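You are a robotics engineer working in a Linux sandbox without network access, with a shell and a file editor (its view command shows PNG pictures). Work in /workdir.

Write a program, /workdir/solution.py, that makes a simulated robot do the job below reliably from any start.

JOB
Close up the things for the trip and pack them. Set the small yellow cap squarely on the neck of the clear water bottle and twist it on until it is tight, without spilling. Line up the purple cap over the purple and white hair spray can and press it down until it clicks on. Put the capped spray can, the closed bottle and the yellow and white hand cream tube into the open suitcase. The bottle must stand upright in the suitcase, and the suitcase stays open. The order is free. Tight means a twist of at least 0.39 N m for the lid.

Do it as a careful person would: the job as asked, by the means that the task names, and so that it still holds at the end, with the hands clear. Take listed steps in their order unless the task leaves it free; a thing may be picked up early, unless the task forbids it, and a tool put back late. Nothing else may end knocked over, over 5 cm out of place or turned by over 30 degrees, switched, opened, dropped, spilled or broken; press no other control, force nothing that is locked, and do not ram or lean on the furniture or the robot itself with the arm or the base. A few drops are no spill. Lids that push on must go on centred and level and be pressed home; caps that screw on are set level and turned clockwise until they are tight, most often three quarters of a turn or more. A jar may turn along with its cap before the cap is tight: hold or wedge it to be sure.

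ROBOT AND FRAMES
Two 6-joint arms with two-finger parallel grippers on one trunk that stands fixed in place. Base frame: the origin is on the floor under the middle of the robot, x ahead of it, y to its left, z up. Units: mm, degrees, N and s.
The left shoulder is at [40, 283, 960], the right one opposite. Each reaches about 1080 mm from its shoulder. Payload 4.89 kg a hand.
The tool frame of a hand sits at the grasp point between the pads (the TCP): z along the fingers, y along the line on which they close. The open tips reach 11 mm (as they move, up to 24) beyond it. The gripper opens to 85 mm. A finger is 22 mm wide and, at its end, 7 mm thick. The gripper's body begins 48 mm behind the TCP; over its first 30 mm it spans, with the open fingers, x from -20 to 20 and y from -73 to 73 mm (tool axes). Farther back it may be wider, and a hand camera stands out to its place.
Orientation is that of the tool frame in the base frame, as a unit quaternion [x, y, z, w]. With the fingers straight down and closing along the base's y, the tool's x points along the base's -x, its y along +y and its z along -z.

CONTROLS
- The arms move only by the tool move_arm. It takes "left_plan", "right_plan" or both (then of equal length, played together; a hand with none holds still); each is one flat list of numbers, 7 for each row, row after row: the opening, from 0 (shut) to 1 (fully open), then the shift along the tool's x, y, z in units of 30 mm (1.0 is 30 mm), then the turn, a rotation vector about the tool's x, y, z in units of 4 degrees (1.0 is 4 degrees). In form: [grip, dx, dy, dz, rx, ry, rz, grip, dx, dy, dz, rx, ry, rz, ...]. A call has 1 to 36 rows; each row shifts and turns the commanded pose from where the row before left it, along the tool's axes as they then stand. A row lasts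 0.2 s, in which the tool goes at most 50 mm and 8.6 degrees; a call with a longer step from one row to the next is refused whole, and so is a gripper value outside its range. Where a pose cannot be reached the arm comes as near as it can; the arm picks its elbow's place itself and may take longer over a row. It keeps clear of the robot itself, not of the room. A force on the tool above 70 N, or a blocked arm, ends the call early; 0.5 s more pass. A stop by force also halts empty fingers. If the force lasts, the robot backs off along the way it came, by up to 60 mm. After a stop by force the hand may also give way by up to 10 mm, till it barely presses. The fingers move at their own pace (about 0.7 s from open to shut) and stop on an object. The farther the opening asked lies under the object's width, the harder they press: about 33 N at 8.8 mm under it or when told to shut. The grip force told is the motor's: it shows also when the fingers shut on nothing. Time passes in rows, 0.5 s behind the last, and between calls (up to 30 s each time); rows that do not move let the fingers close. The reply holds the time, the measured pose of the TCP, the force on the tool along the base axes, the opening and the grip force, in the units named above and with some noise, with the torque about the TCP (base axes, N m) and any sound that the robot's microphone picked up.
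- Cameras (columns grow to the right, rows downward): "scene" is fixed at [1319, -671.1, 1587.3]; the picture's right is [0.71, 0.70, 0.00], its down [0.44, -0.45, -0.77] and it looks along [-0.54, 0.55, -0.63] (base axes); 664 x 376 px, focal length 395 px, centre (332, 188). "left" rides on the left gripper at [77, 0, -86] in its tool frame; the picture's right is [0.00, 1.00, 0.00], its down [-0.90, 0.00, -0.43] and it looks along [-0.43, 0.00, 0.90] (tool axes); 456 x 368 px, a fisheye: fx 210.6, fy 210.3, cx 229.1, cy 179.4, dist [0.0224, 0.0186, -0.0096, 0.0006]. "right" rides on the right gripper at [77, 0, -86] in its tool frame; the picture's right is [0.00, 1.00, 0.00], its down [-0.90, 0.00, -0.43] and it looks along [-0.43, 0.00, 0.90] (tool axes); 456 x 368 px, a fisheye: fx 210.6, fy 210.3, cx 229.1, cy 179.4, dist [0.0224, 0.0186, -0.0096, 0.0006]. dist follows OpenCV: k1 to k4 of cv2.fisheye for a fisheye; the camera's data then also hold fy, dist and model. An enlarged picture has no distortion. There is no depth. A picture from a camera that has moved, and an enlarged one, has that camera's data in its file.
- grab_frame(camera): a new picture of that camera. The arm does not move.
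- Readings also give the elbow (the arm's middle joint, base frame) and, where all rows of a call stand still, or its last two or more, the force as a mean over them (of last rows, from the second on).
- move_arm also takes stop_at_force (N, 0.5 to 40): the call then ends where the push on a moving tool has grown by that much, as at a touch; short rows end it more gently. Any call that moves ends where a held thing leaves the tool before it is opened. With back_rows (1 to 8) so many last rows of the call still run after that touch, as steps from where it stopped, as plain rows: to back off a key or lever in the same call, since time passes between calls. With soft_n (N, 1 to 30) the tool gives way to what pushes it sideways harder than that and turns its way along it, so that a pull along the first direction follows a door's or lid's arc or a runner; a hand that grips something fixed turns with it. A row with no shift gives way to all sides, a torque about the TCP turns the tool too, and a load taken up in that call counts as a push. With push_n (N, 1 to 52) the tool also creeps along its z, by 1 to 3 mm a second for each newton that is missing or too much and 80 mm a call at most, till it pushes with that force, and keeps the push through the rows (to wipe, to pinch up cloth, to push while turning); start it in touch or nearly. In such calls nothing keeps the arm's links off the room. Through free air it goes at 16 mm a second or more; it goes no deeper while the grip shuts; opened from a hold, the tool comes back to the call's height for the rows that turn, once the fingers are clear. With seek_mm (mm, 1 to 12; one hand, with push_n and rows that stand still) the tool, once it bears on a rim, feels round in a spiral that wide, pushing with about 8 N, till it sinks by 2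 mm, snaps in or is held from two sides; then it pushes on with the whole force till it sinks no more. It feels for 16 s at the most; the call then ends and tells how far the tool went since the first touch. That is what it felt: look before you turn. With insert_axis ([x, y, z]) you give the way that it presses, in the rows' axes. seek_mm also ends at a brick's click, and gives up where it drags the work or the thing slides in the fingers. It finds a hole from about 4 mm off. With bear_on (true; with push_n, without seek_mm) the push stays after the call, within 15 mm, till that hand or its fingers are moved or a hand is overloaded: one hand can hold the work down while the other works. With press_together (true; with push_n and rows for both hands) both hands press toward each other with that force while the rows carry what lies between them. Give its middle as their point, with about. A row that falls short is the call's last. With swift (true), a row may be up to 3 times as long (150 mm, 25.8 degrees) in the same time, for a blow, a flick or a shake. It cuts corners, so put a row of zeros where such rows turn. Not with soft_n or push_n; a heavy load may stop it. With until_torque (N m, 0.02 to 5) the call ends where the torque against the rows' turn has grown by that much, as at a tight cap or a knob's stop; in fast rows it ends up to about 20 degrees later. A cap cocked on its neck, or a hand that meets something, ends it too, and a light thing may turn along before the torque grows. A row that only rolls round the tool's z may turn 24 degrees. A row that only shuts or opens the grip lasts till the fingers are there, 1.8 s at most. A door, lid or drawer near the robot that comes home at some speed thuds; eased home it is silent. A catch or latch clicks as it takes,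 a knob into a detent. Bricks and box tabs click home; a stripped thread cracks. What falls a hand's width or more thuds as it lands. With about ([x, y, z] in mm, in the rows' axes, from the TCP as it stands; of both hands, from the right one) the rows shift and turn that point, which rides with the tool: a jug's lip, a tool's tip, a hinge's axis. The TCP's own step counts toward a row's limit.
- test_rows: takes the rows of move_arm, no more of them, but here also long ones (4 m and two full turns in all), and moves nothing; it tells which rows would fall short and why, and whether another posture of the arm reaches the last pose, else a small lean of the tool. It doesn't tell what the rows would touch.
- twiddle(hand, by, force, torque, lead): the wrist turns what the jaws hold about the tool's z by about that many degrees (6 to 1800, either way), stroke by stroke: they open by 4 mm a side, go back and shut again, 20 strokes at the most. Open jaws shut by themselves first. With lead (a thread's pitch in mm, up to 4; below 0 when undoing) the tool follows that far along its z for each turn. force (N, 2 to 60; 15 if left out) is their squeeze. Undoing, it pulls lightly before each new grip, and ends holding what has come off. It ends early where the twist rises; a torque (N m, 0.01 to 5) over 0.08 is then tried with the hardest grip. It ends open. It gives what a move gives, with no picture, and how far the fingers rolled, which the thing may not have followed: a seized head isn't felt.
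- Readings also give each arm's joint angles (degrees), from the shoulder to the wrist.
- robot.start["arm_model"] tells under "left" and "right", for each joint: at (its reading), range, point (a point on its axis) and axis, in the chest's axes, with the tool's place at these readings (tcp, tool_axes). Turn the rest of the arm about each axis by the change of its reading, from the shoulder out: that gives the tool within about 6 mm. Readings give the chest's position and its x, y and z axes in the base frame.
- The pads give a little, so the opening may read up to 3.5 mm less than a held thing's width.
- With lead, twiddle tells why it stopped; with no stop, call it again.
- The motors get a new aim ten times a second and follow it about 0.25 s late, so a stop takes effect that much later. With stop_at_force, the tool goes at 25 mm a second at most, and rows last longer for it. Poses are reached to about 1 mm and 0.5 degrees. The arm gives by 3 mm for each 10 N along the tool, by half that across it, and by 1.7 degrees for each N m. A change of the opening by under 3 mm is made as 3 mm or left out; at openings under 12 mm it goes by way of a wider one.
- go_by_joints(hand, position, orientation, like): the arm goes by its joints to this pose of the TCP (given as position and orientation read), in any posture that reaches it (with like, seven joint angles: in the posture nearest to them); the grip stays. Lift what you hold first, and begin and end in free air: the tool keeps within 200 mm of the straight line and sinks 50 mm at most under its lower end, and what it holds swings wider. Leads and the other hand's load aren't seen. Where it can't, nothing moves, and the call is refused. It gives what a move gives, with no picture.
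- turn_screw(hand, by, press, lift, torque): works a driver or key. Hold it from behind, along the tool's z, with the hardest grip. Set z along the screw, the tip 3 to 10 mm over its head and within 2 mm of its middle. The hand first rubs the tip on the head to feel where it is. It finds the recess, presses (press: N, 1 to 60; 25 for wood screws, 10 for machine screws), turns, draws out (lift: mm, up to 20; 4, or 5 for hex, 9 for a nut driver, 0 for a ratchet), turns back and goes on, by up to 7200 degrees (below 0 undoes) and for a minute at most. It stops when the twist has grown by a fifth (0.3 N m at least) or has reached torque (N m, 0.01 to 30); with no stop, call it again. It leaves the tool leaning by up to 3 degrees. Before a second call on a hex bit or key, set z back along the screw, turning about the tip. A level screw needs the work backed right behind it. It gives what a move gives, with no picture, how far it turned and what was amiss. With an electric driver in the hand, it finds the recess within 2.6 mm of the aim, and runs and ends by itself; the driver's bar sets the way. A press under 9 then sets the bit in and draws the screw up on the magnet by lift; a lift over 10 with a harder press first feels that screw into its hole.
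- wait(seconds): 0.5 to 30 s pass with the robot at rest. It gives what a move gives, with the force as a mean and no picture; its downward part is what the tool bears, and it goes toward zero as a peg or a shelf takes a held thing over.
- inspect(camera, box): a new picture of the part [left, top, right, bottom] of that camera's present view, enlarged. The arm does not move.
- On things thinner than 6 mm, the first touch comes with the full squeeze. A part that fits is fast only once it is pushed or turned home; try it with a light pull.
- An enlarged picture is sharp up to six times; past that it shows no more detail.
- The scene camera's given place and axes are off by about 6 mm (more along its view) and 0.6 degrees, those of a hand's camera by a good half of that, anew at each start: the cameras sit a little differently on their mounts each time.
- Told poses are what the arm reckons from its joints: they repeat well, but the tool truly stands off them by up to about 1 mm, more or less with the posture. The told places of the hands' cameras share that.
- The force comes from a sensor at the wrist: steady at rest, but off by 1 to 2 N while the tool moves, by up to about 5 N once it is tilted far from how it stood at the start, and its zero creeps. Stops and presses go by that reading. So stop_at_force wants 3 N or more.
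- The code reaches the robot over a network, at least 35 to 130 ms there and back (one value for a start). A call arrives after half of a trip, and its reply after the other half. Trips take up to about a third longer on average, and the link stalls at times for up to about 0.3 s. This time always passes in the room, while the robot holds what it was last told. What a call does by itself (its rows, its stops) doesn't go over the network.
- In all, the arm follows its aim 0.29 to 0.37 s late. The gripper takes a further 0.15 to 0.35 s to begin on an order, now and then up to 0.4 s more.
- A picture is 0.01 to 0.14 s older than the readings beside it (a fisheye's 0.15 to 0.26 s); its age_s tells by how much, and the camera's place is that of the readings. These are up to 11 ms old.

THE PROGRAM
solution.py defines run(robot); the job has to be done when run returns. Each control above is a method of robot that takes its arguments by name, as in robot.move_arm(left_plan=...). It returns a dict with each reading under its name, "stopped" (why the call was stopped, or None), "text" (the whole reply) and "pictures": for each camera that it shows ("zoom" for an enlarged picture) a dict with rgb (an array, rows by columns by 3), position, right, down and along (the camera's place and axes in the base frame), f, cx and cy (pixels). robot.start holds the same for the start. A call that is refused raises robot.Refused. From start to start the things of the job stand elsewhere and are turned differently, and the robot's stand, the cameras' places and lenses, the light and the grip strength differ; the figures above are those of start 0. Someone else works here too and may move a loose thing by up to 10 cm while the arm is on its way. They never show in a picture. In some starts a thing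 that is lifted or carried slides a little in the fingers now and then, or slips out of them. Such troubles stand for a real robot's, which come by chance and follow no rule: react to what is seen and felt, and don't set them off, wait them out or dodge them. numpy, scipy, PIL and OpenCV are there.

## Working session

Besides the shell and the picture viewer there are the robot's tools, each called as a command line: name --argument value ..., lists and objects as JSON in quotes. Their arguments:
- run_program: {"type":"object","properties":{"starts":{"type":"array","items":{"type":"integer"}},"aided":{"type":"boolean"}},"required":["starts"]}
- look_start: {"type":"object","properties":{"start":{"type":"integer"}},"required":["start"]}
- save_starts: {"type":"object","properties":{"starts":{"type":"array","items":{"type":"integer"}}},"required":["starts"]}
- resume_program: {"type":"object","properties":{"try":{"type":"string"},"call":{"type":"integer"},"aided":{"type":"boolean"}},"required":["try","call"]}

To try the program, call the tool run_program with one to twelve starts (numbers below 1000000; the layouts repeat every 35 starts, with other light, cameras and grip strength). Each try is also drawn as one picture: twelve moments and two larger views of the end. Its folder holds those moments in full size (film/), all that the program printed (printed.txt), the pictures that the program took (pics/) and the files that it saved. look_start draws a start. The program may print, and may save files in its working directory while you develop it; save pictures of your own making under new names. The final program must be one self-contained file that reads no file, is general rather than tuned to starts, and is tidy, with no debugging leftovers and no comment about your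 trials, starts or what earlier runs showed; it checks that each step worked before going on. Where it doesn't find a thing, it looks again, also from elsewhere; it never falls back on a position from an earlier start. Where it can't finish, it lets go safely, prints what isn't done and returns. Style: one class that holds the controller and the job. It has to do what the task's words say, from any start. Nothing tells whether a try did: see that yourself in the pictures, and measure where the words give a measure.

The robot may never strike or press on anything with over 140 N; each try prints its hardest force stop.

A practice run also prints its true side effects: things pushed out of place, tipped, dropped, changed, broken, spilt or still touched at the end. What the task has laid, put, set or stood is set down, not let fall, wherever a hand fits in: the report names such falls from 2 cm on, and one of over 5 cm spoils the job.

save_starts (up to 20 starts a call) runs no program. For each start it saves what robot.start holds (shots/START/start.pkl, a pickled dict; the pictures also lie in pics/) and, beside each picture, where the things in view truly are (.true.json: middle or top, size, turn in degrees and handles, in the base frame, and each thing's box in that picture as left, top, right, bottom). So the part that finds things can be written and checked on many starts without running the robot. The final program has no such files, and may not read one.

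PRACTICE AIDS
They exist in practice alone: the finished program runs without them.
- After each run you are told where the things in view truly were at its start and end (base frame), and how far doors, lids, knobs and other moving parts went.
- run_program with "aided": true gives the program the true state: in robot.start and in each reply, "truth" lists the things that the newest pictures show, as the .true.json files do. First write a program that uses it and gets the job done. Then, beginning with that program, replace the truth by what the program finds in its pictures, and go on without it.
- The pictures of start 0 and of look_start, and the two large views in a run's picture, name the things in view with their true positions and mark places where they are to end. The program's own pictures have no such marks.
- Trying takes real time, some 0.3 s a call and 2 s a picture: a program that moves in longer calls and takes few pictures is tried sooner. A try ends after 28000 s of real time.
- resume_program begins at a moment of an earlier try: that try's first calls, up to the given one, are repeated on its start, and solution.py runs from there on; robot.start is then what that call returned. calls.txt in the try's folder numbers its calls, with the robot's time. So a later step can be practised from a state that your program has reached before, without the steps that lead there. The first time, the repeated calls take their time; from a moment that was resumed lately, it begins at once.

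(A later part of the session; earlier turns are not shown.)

```bash
cd /workdir && wc -l src/* dev/* && cat dev/build.sh
```

```text
   151 src/a_head.py
   349 src/b_motion.py
   418 src/c_vision.py
   493 src/d_skills.py
    58 dev/aided.py
    68 dev/base.py
     7 dev/build.sh
    27 dev/cal.pkl
    34 dev/col.py
     7 dev/data.py
    27 dev/e1.py
    35 dev/e2.py
    31 dev/e3.py
    19 dev/e4.py
    13 dev/e5.py
    13 dev/e6.py
     9 dev/expo.py
    53 dev/fake.py
     3 dev/fakeall.sh
    41 dev/kin_test.py
    37 dev/log.py
    28 dev/logrun.py
    12 dev/mont.py
     9 dev/show.py
     3 dev/sum.sh
    13 dev/t_bare.py
    27 dev/t_cal.py
     6 dev/t_case.py
    11 dev/t_case2.py
    13 dev/t_maps.py
    24 dev/t_over.py
    22 dev/t_shape.py
    16 dev/t_sight.py
     9 dev/t_survey.py
    20 dev/t_things.py
    25 dev/t_var.py
    16 dev/truth.py
    27 dev/util.py
    18 dev/vis.py
  2192 total
cd /workdir
case $1 in
aided) cat src/a_head.py src/b_motion.py src/c_vision.py src/d_skills.py dev/log.py dev/aided.py > solution.py;;
log) cat src/a_head.py src/b_motion.py src/c_vision.py src/d_skills.py dev/log.py dev/logrun.py > solution.py;;
final) cat src/a_head.py src/b_motion.py src/c_vision.py src/d_skills.py > solution.py;;
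esac
python3 -m py_compile solution.py
```

```bash
cd /workdir && cat src/a_head* src/b_motion*
```

```text
"""Close the water bottle and the spray can, then pack them and the hand cream into the suitcase.

Lengths are in mm, angles in degrees, all in the base frame.  The jaws always close along a level
line, so a pose of a hand is five numbers: x, y, z, heading and tilt.  With tilt 0 the fingers point
straight down; a positive tilt swings their tips toward the heading.
"""
from collections import Counter
from functools import partial
from itertools import product
from types import SimpleNamespace as Record

import cv2
import numpy as np
from scipy.sparse.csgraph import dijkstra
from scipy.spatial.transform import Rotation

SIDE = {"left": -1, "right": 1}
UP = np.array([0.0, 0.0, 1.0])
TABLE = 780.0          # height of the table's top
STAND_FRONT = 200.0    # hands and wrists stay ahead of the robot's own stand
MAST_RADIUS = 25.0     # the mast in the middle of that stand
WRIST_SWING = (8, 146)  # range of the wrist's middle joint that keeps the hand off its own arm
MARGIN = 10.0          # least gap between an arm and anything it is not meant to touch
OPEN = 85.0            # widest opening of the jaws
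BACK_OFF = 80.0        # length of the straight way in to a grasp, and out of it
MOVED = 22.0           # a thing found further than this from its place has been moved
FAINT, PLAIN = 0.16, 0.3   # scores from which a thing counts as seen, and as seen beyond doubt
TIGHT = 0.44           # least twist that is taken for tight (N m); the job asks for 0.39

# The suitcase in its own frame: x from the hasps to the hinge, y along the hinge, z above the table.
CASE = Record(inner=np.array([159.0, 244.0]), outer=np.array([165.0, 250.0]), floor=6.0, rim=125.0,
              hinge=168.0, lid_length=333.0, lid_depth=42.0, lid_angle=102.0, strap=165.0)

COVERS = {"bottle": "lid", "can": "cap"}   # the small yellow cap is called the lid throughout
BERTHS = {"bottle": -150.0, "can": 0.0, "tube": 150.0}   # preferred place in it, left of its middle

# Each thing as a stack of cylinders (from, to, radius) along its axis, measured from its foot.
# They are sought in this order, the most telling first.
SHAPES = {
    "cap": [(0, 43, 24)],
    "tube": [(0, 70, 21), (70, 140, 27)],
    "bottle": [(0, 140, 32), (140, 165, 28), (165, 190, 21), (190, 217, 16)],
    "can": [(0, 123, 24), (123, 166, 24)],
    "lid": [(0, 13, 16)],
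}
# What else stands about, as rounded rods: colours, the ends (along, up) and the radius.
FIXTURES = {
    "iron": [("teal", (-105, 30), (-40, 38), 28), ("teal", (-20, 36), (90, 36), 50),
             ("white", (-55, 132), (105, 132), 21), ("white", (-72, 70), (-60, 125), 20)],
    "wash bag": [("pink", (-62, 48), (62, 48), 50)],
    "mister": [("white", (0, 30), (0, 110), 30), ("yellow", (0, 170), (-20, 180), 18),
               ("white", (-30, 208), (30, 208), 16)],
}
LID_ON_THREAD = 206.5  # height of the lid's lower edge on the bottle where the thread begins
NECK_TOP = 213.0
CAP_SEATED = 122.5     # height of the cap's lower edge on the can once it is home
BUTTON_TOP = 158.0

# Ways to take a thing: height of the pinch on its axis, how far the pinch lies beyond the TCP,
# its width there, and the tilts of the hand while the thing is upright.  The best come first.
GRASPS = {
    "lid": [(7.5, 17, 32, (0,)), (12, 17, 32, (25, -25))],
    "cap": [(30, 13, 48, (0,)), (30, 11, 48, (30, -30, 45))],
    "closed bottle": [(208, 9, 32, (50, 40, 60, -50, 25, 0))],
    "bottle": [(92, 5, 64, (62, 72, 55))],
    "closed can": [(108, 10, 48, (55, 62)), (143, 10, 48, (50, 40, 60, -50, 25, 0))],
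    "can": [(98, 10, 48, (55, 65, -55))],
    "tube": [(116, 10, 16, (50, 40, 60, -50, 25, 0))],
}
LYING_GRASPS = {
    "lid": [(6.5, 15, 32, (45, -45))],
    "cap": [(22, 10, 48, (50, -50))],
    "bottle": [(92, 5, 64, (62, -62, 72))],
    "can": [(85, 8, 48, (60, -60, 70))],
    "tube": [(60, 12, 42, (62, -62, 70))],
}

# Colours as a hue with its tolerance and a range of saturation, in the plane of log R/G and log B/G.
COLOURS = {
    "yellow": (-82, 17, 0.42, 9), "purple": (66, 22, 0.33, 9), "green": (-145, 35, 0.2, 9),
    "plum": (45, 42, 0.14, 9), "teal": (163, 25, 0.17, 9), "pink": (31, 13, 0.25, 0.6), "mauve": (47, 26, 0.09, 0.3),
    "brown": (-33, 17, 0.36, 1.2), "wood": (-58, 20, 0.13, 0.5), "white": (0, 360, -1, 0.13),
}
# What the things look like, part by part: colours, weight, and cross-sections of the part
# from the lowest up, each as (height, half width, half thickness).
LOOKS = {
    "lid": [("yellow", 1, (0, 16, 16), (10.5, 15.3, 15.3))],
    "cap": [("purple", 1, (0, 24, 24), (38, 22.5, 22.5))],
    "bottle": [("white green", 3, (60, 31.4, 31.4), (115, 31.4, 31.4)), ("yellow", 2, (197.5, 16, 16), (202, 16, 16))],
    "closed bottle": [("white green", 2, (60, 31.4, 31.4), (115, 31.4, 31.4)),
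                      ("yellow", 2, (197.5, 16, 16), (216, 15.5, 15.5))],
    "can": [("plum white", 2, (3, 23.4, 23.4), (116, 23.4, 23.4)), ("plum", 1, (3, 23.4, 23.4), (116, 23.4, 23.4)),
            ("plum", 2, (100, 23.4, 23.4), (117, 23.4, 23.4)), ("white", 1, (141, 12, 12), (158, 10.2, 10.2))],
    "closed can": [("plum white", 2, (3, 23.4, 23.4), (116, 23.4, 23.4)),
                   ("purple", 1, (3, 23.4, 23.4), (116, 23.4, 23.4)), ("purple", 3, (122, 24, 24), (163, 22.5, 22.5))],
    "tube": [("yellow", 1, (0, 19, 19), (24, 19.5, 19.5)),
             ("yellow white", 2, (0, 19, 19), (24, 20, 20), (55, 22, 18), (90, 26, 11), (120, 29, 3), (139, 30, 1))],
    "top of bottle": [("yellow", 1, (200.5, 16, 16), (202, 16, 16))],
    "top of can": [("white", 2, (138, 16, 16), (139, 16, 16)), ("white", 1, (141, 10.2, 10.2), (158, 10.2, 10.2))],
}


def wrap(angle):
    return (angle + 180.0) % 360.0 - 180.0


def unit(vector):
    return vector / (np.linalg.norm(vector, axis=-1, keepdims=True) + 1e-9)


def level(heading):
    """Level unit vectors at these headings."""
    angle = np.radians(heading)
    return np.stack([np.cos(angle), np.sin(angle), np.zeros_like(angle)], -1)


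def bearing(vector):
    return np.degrees(np.arctan2(vector[..., 1], vector[..., 0]))


def tool_axes(poses):
    """The tool's x, y and z axes at these poses."""
    ahead, tilt = level(poses[..., 3]), np.radians(poses[..., 4:5])
    return (-np.cos(tilt) * ahead - np.sin(tilt) * UP, level(poses[..., 3] + 90.0),
            np.sin(tilt) * ahead - np.cos(tilt) * UP)


def shifted(poses, offset):
    moved = np.array(poses, float)
    moved[..., :3] += offset
    return moved


def backed_off(poses, distance=BACK_OFF):
    return shifted(poses, -distance * tool_axes(poses)[2])


def grid(*ranges):
    return np.stack(np.meshgrid(*ranges, indexing="ij"), -1).reshape(-1, len(ranges))


def ramp(values, width):
    """A soft step from 0 to 1 round zero."""
    return np.clip(0.5 + values / width, 0, 1)


def tip_reach(width):
    """How far the finger tips reach beyond the TCP at this opening."""
    return np.interp(width, [0, 32, 48, 60, 85], [23.5, 23.2, 21.0, 18.7, 10.5])


class Packer:
    """Controller and job.  A step that goes wrong raises RuntimeError; the job then looks again."""

    def __init__(self, robot):
        self.robot = robot
        self.reading = robot.start
        self.random = np.random.default_rng(0)
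        self.links = {hand: self.measure_links(hand) for hand in SIDE}
        self.cameras = {hand: self.measure_camera(hand) for hand in SIDE}
        self.pose = {hand: self.measured_pose(hand) for hand in SIDE}
        self.opening = {hand: OPEN for hand in SIDE}
        self.load = {hand: None for hand in SIDE}
        self.things = {}
        self.case = None
        self.rods = []
        self.bare_table = np.zeros((0, 3))
        self.covered = set()    # the bottle or the can, once its cap sits on it
        self.closed = set()     # and once that cap is tight or has clicked
        self.stowed = set()
        self.margin = MARGIN
        self.berths = {}

    # ------------------------------------------------------------------ the arms and the room

    def measure_links(self, hand):
        model = self.robot.start["arm_model"][hand]
        points, axes = np.array(model["point"]), np.array(model["axis"])

        def apart(first, second):
            return np.linalg.norm(np.cross(points[second] - points[first], axes[second]))

        limits = np.delete(model["range"], 2, axis=0)
        limits[4] = WRIST_SWING
        return Record(base=points[0] + self.robot.start["chest position"], upper=apart(1, 3),
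                      fore=apart(3, 4), wrist=apart(5, 6), offset=abs((points[5] - points[0]) @ axes[1]),
                      tool=abs((model["tcp"] - points[5]) @ axes[6]), limits=limits)

    def measured(self, hand):
        return (np.array(self.reading[hand + "_position"], float),
                Rotation.from_quat(self.reading[hand + "_orientation"]))

    def measured_pose(self, hand):
        position, rotation = self.measured(hand)
        _, y, z = rotation.as_matrix().T
        heading = self.unwound(hand, position, bearing(y) - 90.0)
        return np.array([*position, heading, np.degrees(np.arctan2(z @ level(heading), -z[2]))])

    def facing(self, hand, positions):
        """Heading of the arm's own plane when its wrist is over these places."""
        links = self.links[hand]
        way = positions[..., :3] - links.base
        radius = np.maximum(np.hypot(way[..., 0], way[..., 1]), links.offset)
        return bearing(way) - SIDE[hand] * np.degrees(np.arcsin(links.offset / radius))

    def unwound(self, hand, positions, headings):
        """The same headings, written so that the wrist need not pass its stop between them."""
        facing = self.facing(hand, positions)
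        return facing + wrap(headings - facing)

    def hand_balls(self, width):
        """Balls (x, y, z, radius) that fill the hand, in the tool frame; the first four are the pads."""
        half, tip = width / 2, tip_reach(width)
        finger = [(half + 3, tip - 11, 11), (half + 6, tip - 30, 12), (half + 12, tip - 50, 16),
                  (0.8 * half + 20, tip - 72, 20), (0.8 * half + 18, tip - 92, 20), (20, -70, 22)]
        balls = [(0, side * y, z, radius) for y, z, radius in finger for side in (-1, 1)]
        balls += [(0, 0, z, 42) for z in (-112, -145, -178, -210, -242, -266)]
        return np.array(balls + [(80, 0, -95, 21), (55, 0, -112, 18), (-48, 0, -106, 23)], float)

    def posture(self, hand, poses, width):
        """Inverse kinematics: joint angles, room left to the limits, and balls that fill hand and arm."""
        links, side = self.links[hand], SIDE[hand]
        x, y, z = tool_axes(poses)
        wrist = poses[:, :3] - links.tool * z
        facing = self.facing(hand, wrist)
        ahead, inward = level(facing), side * level(facing + 90.0)
        stub = unit(np.cross(z, side * inward))
        way = wrist - links.wrist * stub - links.base
        out, high = (way * ahead).sum(-1), way[:, 2]
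        reach = np.hypot(out, high)
        elbow = np.arccos(np.clip((reach ** 2 - links.upper ** 2 - links.fore ** 2)
                                  / (2 * links.upper * links.fore), -1, 1))
        shoulder = np.arctan2(out, high) - np.arctan2(links.fore * np.sin(elbow),
                                                      links.upper + links.fore * np.cos(elbow))
        pitch = shoulder + elbow + np.arctan2(stub[:, 2], (stub * ahead).sum(-1))
        swing = np.arccos((z * inward).sum(-1))
        roll = side * np.arctan2((np.cross(x, stub) * z).sum(-1), -(stub * x).sum(-1))
        joints = np.column_stack([side * facing, np.degrees([shoulder, elbow, pitch, swing, roll]).T])
        room = np.minimum(joints - links.limits[:, 0], links.limits[:, 1] - joints).min(1) * 2
        room = np.minimum(room, links.upper + links.fore + 3 - reach)

        knee = links.base + links.upper * (np.sin(shoulder)[:, None] * ahead + np.cos(shoulder)[:, None] * UP)
        end = links.base + out[:, None] * ahead + high[:, None] * UP
        arm = [(end + links.offset * inward + k * stub, 46) for k in (-20, 20, 55)]
        arm += [(end + k * inward, 47) for k in (-20, 25, 75)]
        arm += [(knee + k * (end - knee), 46) for k in np.linspace(0.14, 0.86, 6)]
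        arm += [(knee + k * inward, 62) for k in (0, 75, 150)]
        arm += [(links.base + k * (knee - links.base) + 138 * inward, 58) for k in np.linspace(0, 0.85, 6)]
        balls = self.hand_balls(width)
        centres = np.concatenate([self.carried(poses, balls), np.stack([c for c, _ in arm], 1)], 1)
        return joints, room, centres, np.r_[balls[:, 3], [radius for _, radius in arm]]

    def carried(self, poses, points):
        """Where points of the tool frame are at these poses."""
        return poses[:, None, :3] + points[:, :3] @ np.stack(tool_axes(poses), 1)

    def case_axes(self):
        return np.array([level(self.case.yaw), level(self.case.yaw + 90.0), UP])

    def lid_axes(self):
        """Outward, along the hinge and up the suitcase's lid, in the suitcase's frame."""
        return Rotation.from_euler("y", CASE.lid_angle - 90.0, degrees=True).as_matrix().T

    def to_case(self, points):
        return (points - self.case.centre) @ self.case_axes().T

    def over_case(self, points, spare=0.0):
        return (np.abs(self.to_case(points)[..., :2]) < CASE.inner + spare).all(-1)

    def length(self, thing):
        return SHAPES[thing.name][-1][1]

    def radius(self, thing):
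        return max(radius for _, _, radius in SHAPES[thing.name])

    def middle(self, thing):
        return thing.foot + thing.axis * self.length(thing) / 2

    def upright(self, thing):
        return thing.axis[2] > 0.9

    def gap_to_case(self, points):
        def box(local, centre, half):
            over = np.abs(local - centre) - half
            return np.linalg.norm(np.maximum(over, 0), axis=-1) + np.minimum(over.max(-1), 0)

        local = self.to_case(points)
        (deep, wide), rim = CASE.outer, CASE.rim / 2
        lid = np.array([CASE.lid_depth / 2, 0, CASE.lid_length / 2])
        mirrored = np.abs(local)
        return np.min([box(mirrored, (deep - 3, 0, rim), (4, wide, rim)),
                       box(mirrored, (0, wide - 3, rim), (deep, 4, rim)),
                       box(local, (-deep - 28, 160, 95), (30, 20, 14)),
                       box(local, (-deep - 28, -160, 95), (30, 20, 14)),
                       box(local, (-deep - 22, 0, 60), (24, 72, 14)),
                       box((local - (CASE.hinge, 0, CASE.rim)) @ self.lid_axes().T, lid, lid + (5, wide, 12))], 0)

    def gap_to_thing(self, points, thing):
        way = points - thing.foot
        along = way @ thing.axis
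        aside = np.linalg.norm(way - along[..., None] * thing.axis, axis=-1)
        return np.min([np.hypot(np.maximum(aside - radius, 0),
                                np.maximum(np.maximum(low - along, along - high), 0))
                       for low, high, radius in SHAPES[thing.name]], 0)

    def obstacles(self, *but):
        held = [load.name for load in self.load.values() if load]
        return [thing for name, thing in self.things.items() if name not in held and name not in but]

    def gap_to_room(self, points, *but):
        gaps = [self.gap_to_thing(points, thing) for thing in self.obstacles(*but)]
        for start, end, radius in self.rods:
            share = np.clip((points - start) @ (end - start) / np.sum((end - start) ** 2), 0, 1)
            gaps.append(np.linalg.norm(points - start - share[..., None] * (end - start), axis=-1) - radius)
        if self.case:
            gaps.append(self.gap_to_case(points))
        return np.min(gaps, 0) if gaps else np.full(points.shape[:-1], np.inf)

    def clearance(self, hand, poses, width, load=None, target=None, other=None):
        """Least gap at each pose, to the room, the robot itself and the limits of the joints.

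        The pads may touch the thing named by target; other is the other hand's (pose, opening).
        """
        poses = np.atleast_2d(poses)
        _, room, centres, radii = self.posture(hand, poses, width)
        in_hand = len(self.hand_balls(width))
        over_table = centres[..., 2] - TABLE - radii
        gaps = [room, over_table[:, 4:].min(1), over_table[:, :4].min(1) + 40,
                centres[:, :in_hand + 6, 0].min(1) - STAND_FRONT,
                (np.hypot(centres[..., 0], centres[..., 1]) - radii).min(1) - MAST_RADIUS]
        own = np.linalg.norm(centres[:, :in_hand, None] - centres[:, None, in_hand + 6:], axis=-1)
        gaps.append((own - radii[:in_hand, None] - radii[in_hand + 6:]).min((1, 2)))
        if target in self.things and not load:
            gaps.append((self.gap_to_thing(centres[:, 4:in_hand], self.things[target])
                         - radii[4:in_hand]).min(1) * 3 + MARGIN + 3)
        if load:
            centres = np.concatenate([centres, self.carried(poses, load.balls)], 1)
            radii = np.r_[radii, load.balls[:, 3]]
        gaps.append((self.gap_to_room(centres, target, load and load.name) - radii).min(1))
        mate = self.mate(hand)
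        pose, opening = other or (self.pose[mate], self.gape(mate))
        _, _, theirs, their_radii = self.posture(mate, pose[None], opening)
        squares = (centres ** 2).sum(-1)[..., None] + (theirs[0] ** 2).sum(-1) - 2 * centres @ theirs[0].T
        gaps.append((np.sqrt(np.maximum(squares, 0)) - radii[:, None] - their_radii).min((1, 2)) - MARGIN)
        return np.min(gaps, 0)

    def gape(self, hand):
        """How far the jaws stand apart."""
        return self.load[hand].grasp.width if self.load[hand] else self.opening[hand]

    def mate(self, hand):
        return "left" if hand == "right" else "right"

    # ------------------------------------------------------------------ moving

    def between(self, start, goal):
        change = goal - start
        count = 2 + int(max(np.linalg.norm(change[:3]) / 15, np.abs(change[3:]).max() / 6))
        return np.linspace(start, goal, count)

    def route(self, hand, start, goal, width, load=None, via=()):
        """Corner poses of a free way from start to goal, or None.  Empty hands keep high."""
        nodes = [start, goal, *via]
        for end in (start, goal):
            toward_base = unit((self.links[hand].base - end[:3]) * (1, 1, 0))
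            for rise in (40, 90, 140, 200, 270, 350):
                nodes += [shifted(end, rise * UP + back * toward_base) for back in (0, 70, 180)]
        for share in self.random.uniform(0, 1, 70):
            node = shifted(start + share * (goal - start), self.random.uniform((-220, -220, 0), (90, 220, 260)))
            node[3] += self.random.uniform(-30, 30)
            nodes.append(node)
        nodes = np.array(nodes)
        gaps = self.clearance(hand, nodes, width, load)
        if gaps[1] < 0:
            return None
        usable = np.r_[True, True, gaps[2:] >= self.margin - 2]
        nodes, gaps = nodes[usable], gaps[usable]

        change = nodes[:, None] - nodes
        across = np.hypot(change[..., 0], change[..., 1]) + 1.5 * np.abs(change[..., 3:]).sum(-1)
        low = np.clip((TABLE + 270 - np.minimum(nodes[:, None, 2], nodes[:, 2])) / 50, 0, 3)
        cost = np.hypot(across * (1 + (0 if load else low)), change[..., 2]) + 25
        tight = np.maximum(30 - gaps, 0)
        cost += 6.0 * (tight[:, None] + tight)
        checked, found = set(), None
        for _ in range(250):
            lengths, following = dijkstra(cost, indices=1, return_predecessors=True)
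            if not np.isfinite(lengths[0]):
                break
            path = [0]
            while path[-1] != 1:
                path.append(following[path[-1]])
            for a, b in zip(path, path[1:]):
                if (a, b) not in checked:
                    checked |= {(a, b), (b, a)}
                    poses = self.between(nodes[a], nodes[b])
                    along = self.clearance(hand, poses, width, load)
                    jump = np.abs(np.diff(self.posture(hand, poses, width)[0], axis=0)).max()
                    free = along.min() >= min(self.margin, gaps[a] - 2, gaps[b] - 2) and jump < 40
                    cost[a, b] = cost[b, a] = cost[a, b] + (3 * np.maximum(30 - along, 0).sum() if free else np.inf)
            length = cost[path[:-1], path[1:]].sum()
            if length < (found[0] if found else np.inf):
                found = length, nodes[path[1:]]
            if found and found[0] < 1.15 * lengths[0]:
                break
        return found[1] if found else None

    def send(self, hand, rows, **options):
        """Play rows of (shift in mm, turn in degrees); tells why the arm stopped early, if it did."""
        heard = ""
        for first in range(0, len(rows), 36):
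            plan = [float(value) for row in rows[first:first + 36]
                    for value in (self.opening[hand] / OPEN, *np.divide(row, (30, 30, 30, 4, 4, 4)))]
            self.reading = self.robot.move_arm(**{hand + "_plan": plan}, **options)
            heard += self.reading["text"]
            if self.reading["stopped"]:
                break
        for moved in (SIDE if self.reading["stopped"] else [hand]):
            self.pose[moved] = self.measured_pose(moved)
        return Record(stopped=self.reading["stopped"], text=heard)

    def rows_through(self, hand, poses):
        position, rotation = self.measured(hand)
        rows = []
        for pose in poses:
            following = Rotation.from_matrix(np.column_stack(tool_axes(pose)))
            rows.append([*rotation.inv().apply(pose[:3] - position),
                         *(rotation.inv() * following).as_rotvec(degrees=True)])
            position, rotation = pose[:3], following
        return rows

    def move(self, hand, corners, pace=None):
        """Go through these poses in straight lines, easing in and out of each; pace is in mm a row."""
        pace = pace or (26 if self.load[hand] else 44)
        poses, start = [], self.pose[hand]
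        for goal in np.atleast_2d(corners):
            change = goal - start
            rolling = abs(start[4]) + abs(goal[4]) < 1 and np.linalg.norm(change[:3]) < 2
            rows = max(np.linalg.norm(change[:3]) / pace, np.hypot(*change[3:]) / (18 if rolling else 7))
            easing = 4 if self.load[hand] else 2
            count = int(np.ceil(rows + min(easing - 1, rows)))
            steps = np.minimum(np.minimum(np.arange(count) + 1, count - np.arange(count)), easing)
            if rolling and abs(change[3]) > 8:
                start, change = np.r_[goal[:3], start[3], goal[4]], change * (0, 0, 0, 1, 0)
                poses.append(start)
            poses += list(start + np.cumsum(steps)[:, None] / steps.sum() * change)
            start = goal
        stopped = self.send(hand, self.rows_through(hand, poses)).stopped
        if stopped:
            raise RuntimeError(f"the {hand} arm stopped: {stopped}")
        if np.abs(self.pose[hand] - start).max() > 3.5:
            self.send(hand, self.rows_through(hand, np.linspace(self.pose[hand], start, 4)[1:]), stop_at_force=15)
        if np.abs(self.pose[hand] - start).max() > 4:
            raise RuntimeError(f"the {hand} arm fell short")
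        self.pose[hand] = np.array(start)

    def travel(self, hand, goal, via=()):
        for _ in range(8):
            corners = self.route(hand, self.pose[hand], goal, self.gape(hand), self.load[hand], via)
            if corners is not None:
                return self.move(hand, corners)
        raise RuntimeError(f"no free way for the {hand} arm")

    def settle(self, hand, goal):
        """Come to a pose within a fraction of a millimetre."""
        self.move(hand, goal, pace=15)
        for _ in range(3):
            if np.linalg.norm(self.measured(hand)[0] - goal[:3]) < 0.45:
                break
            self.move(hand, goal)

    def lower(self, hand, distance, force=4.0, pace=2.0):
        """Go straight down until something bears; tells whether something did."""
        count = int(np.ceil(distance / pace))
        step = self.measured(hand)[1].inv().apply(-UP * distance / count)
        result = self.send(hand, [[*step, 0, 0, 0]] * count, stop_at_force=force)
        if result.stopped and "as much as was asked" not in result.stopped:
            raise RuntimeError(f"the {hand} arm stopped: {result.stopped}")
        return result

    def set_jaws(self, hand, width):
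        """Ask for an opening; tells the opening reached."""
        pose = self.pose[hand]
        self.opening[hand] = float(np.clip(width, 0, OPEN))
        self.send(hand, [[0] * 6])
        self.pose[hand] = pose
        return self.reading[hand + "_gripper_width"]

    def rest_pose(self, hand):
        return np.array([490.0, -SIDE[hand] * 400.0, TABLE + 420, SIDE[hand] * 22.0, 28.0])

    def lookout(self, hand):
        return np.array([590.0, -SIDE[hand] * 170.0, TABLE + 550, 0.0, 22.0])

    def go_to(self, hand, goal):
        if np.abs(self.pose[hand] - goal).max() > 5:
            self.travel(hand, goal)

    def rest(self, hand):
        self.go_to(hand, self.rest_pose(hand))
```

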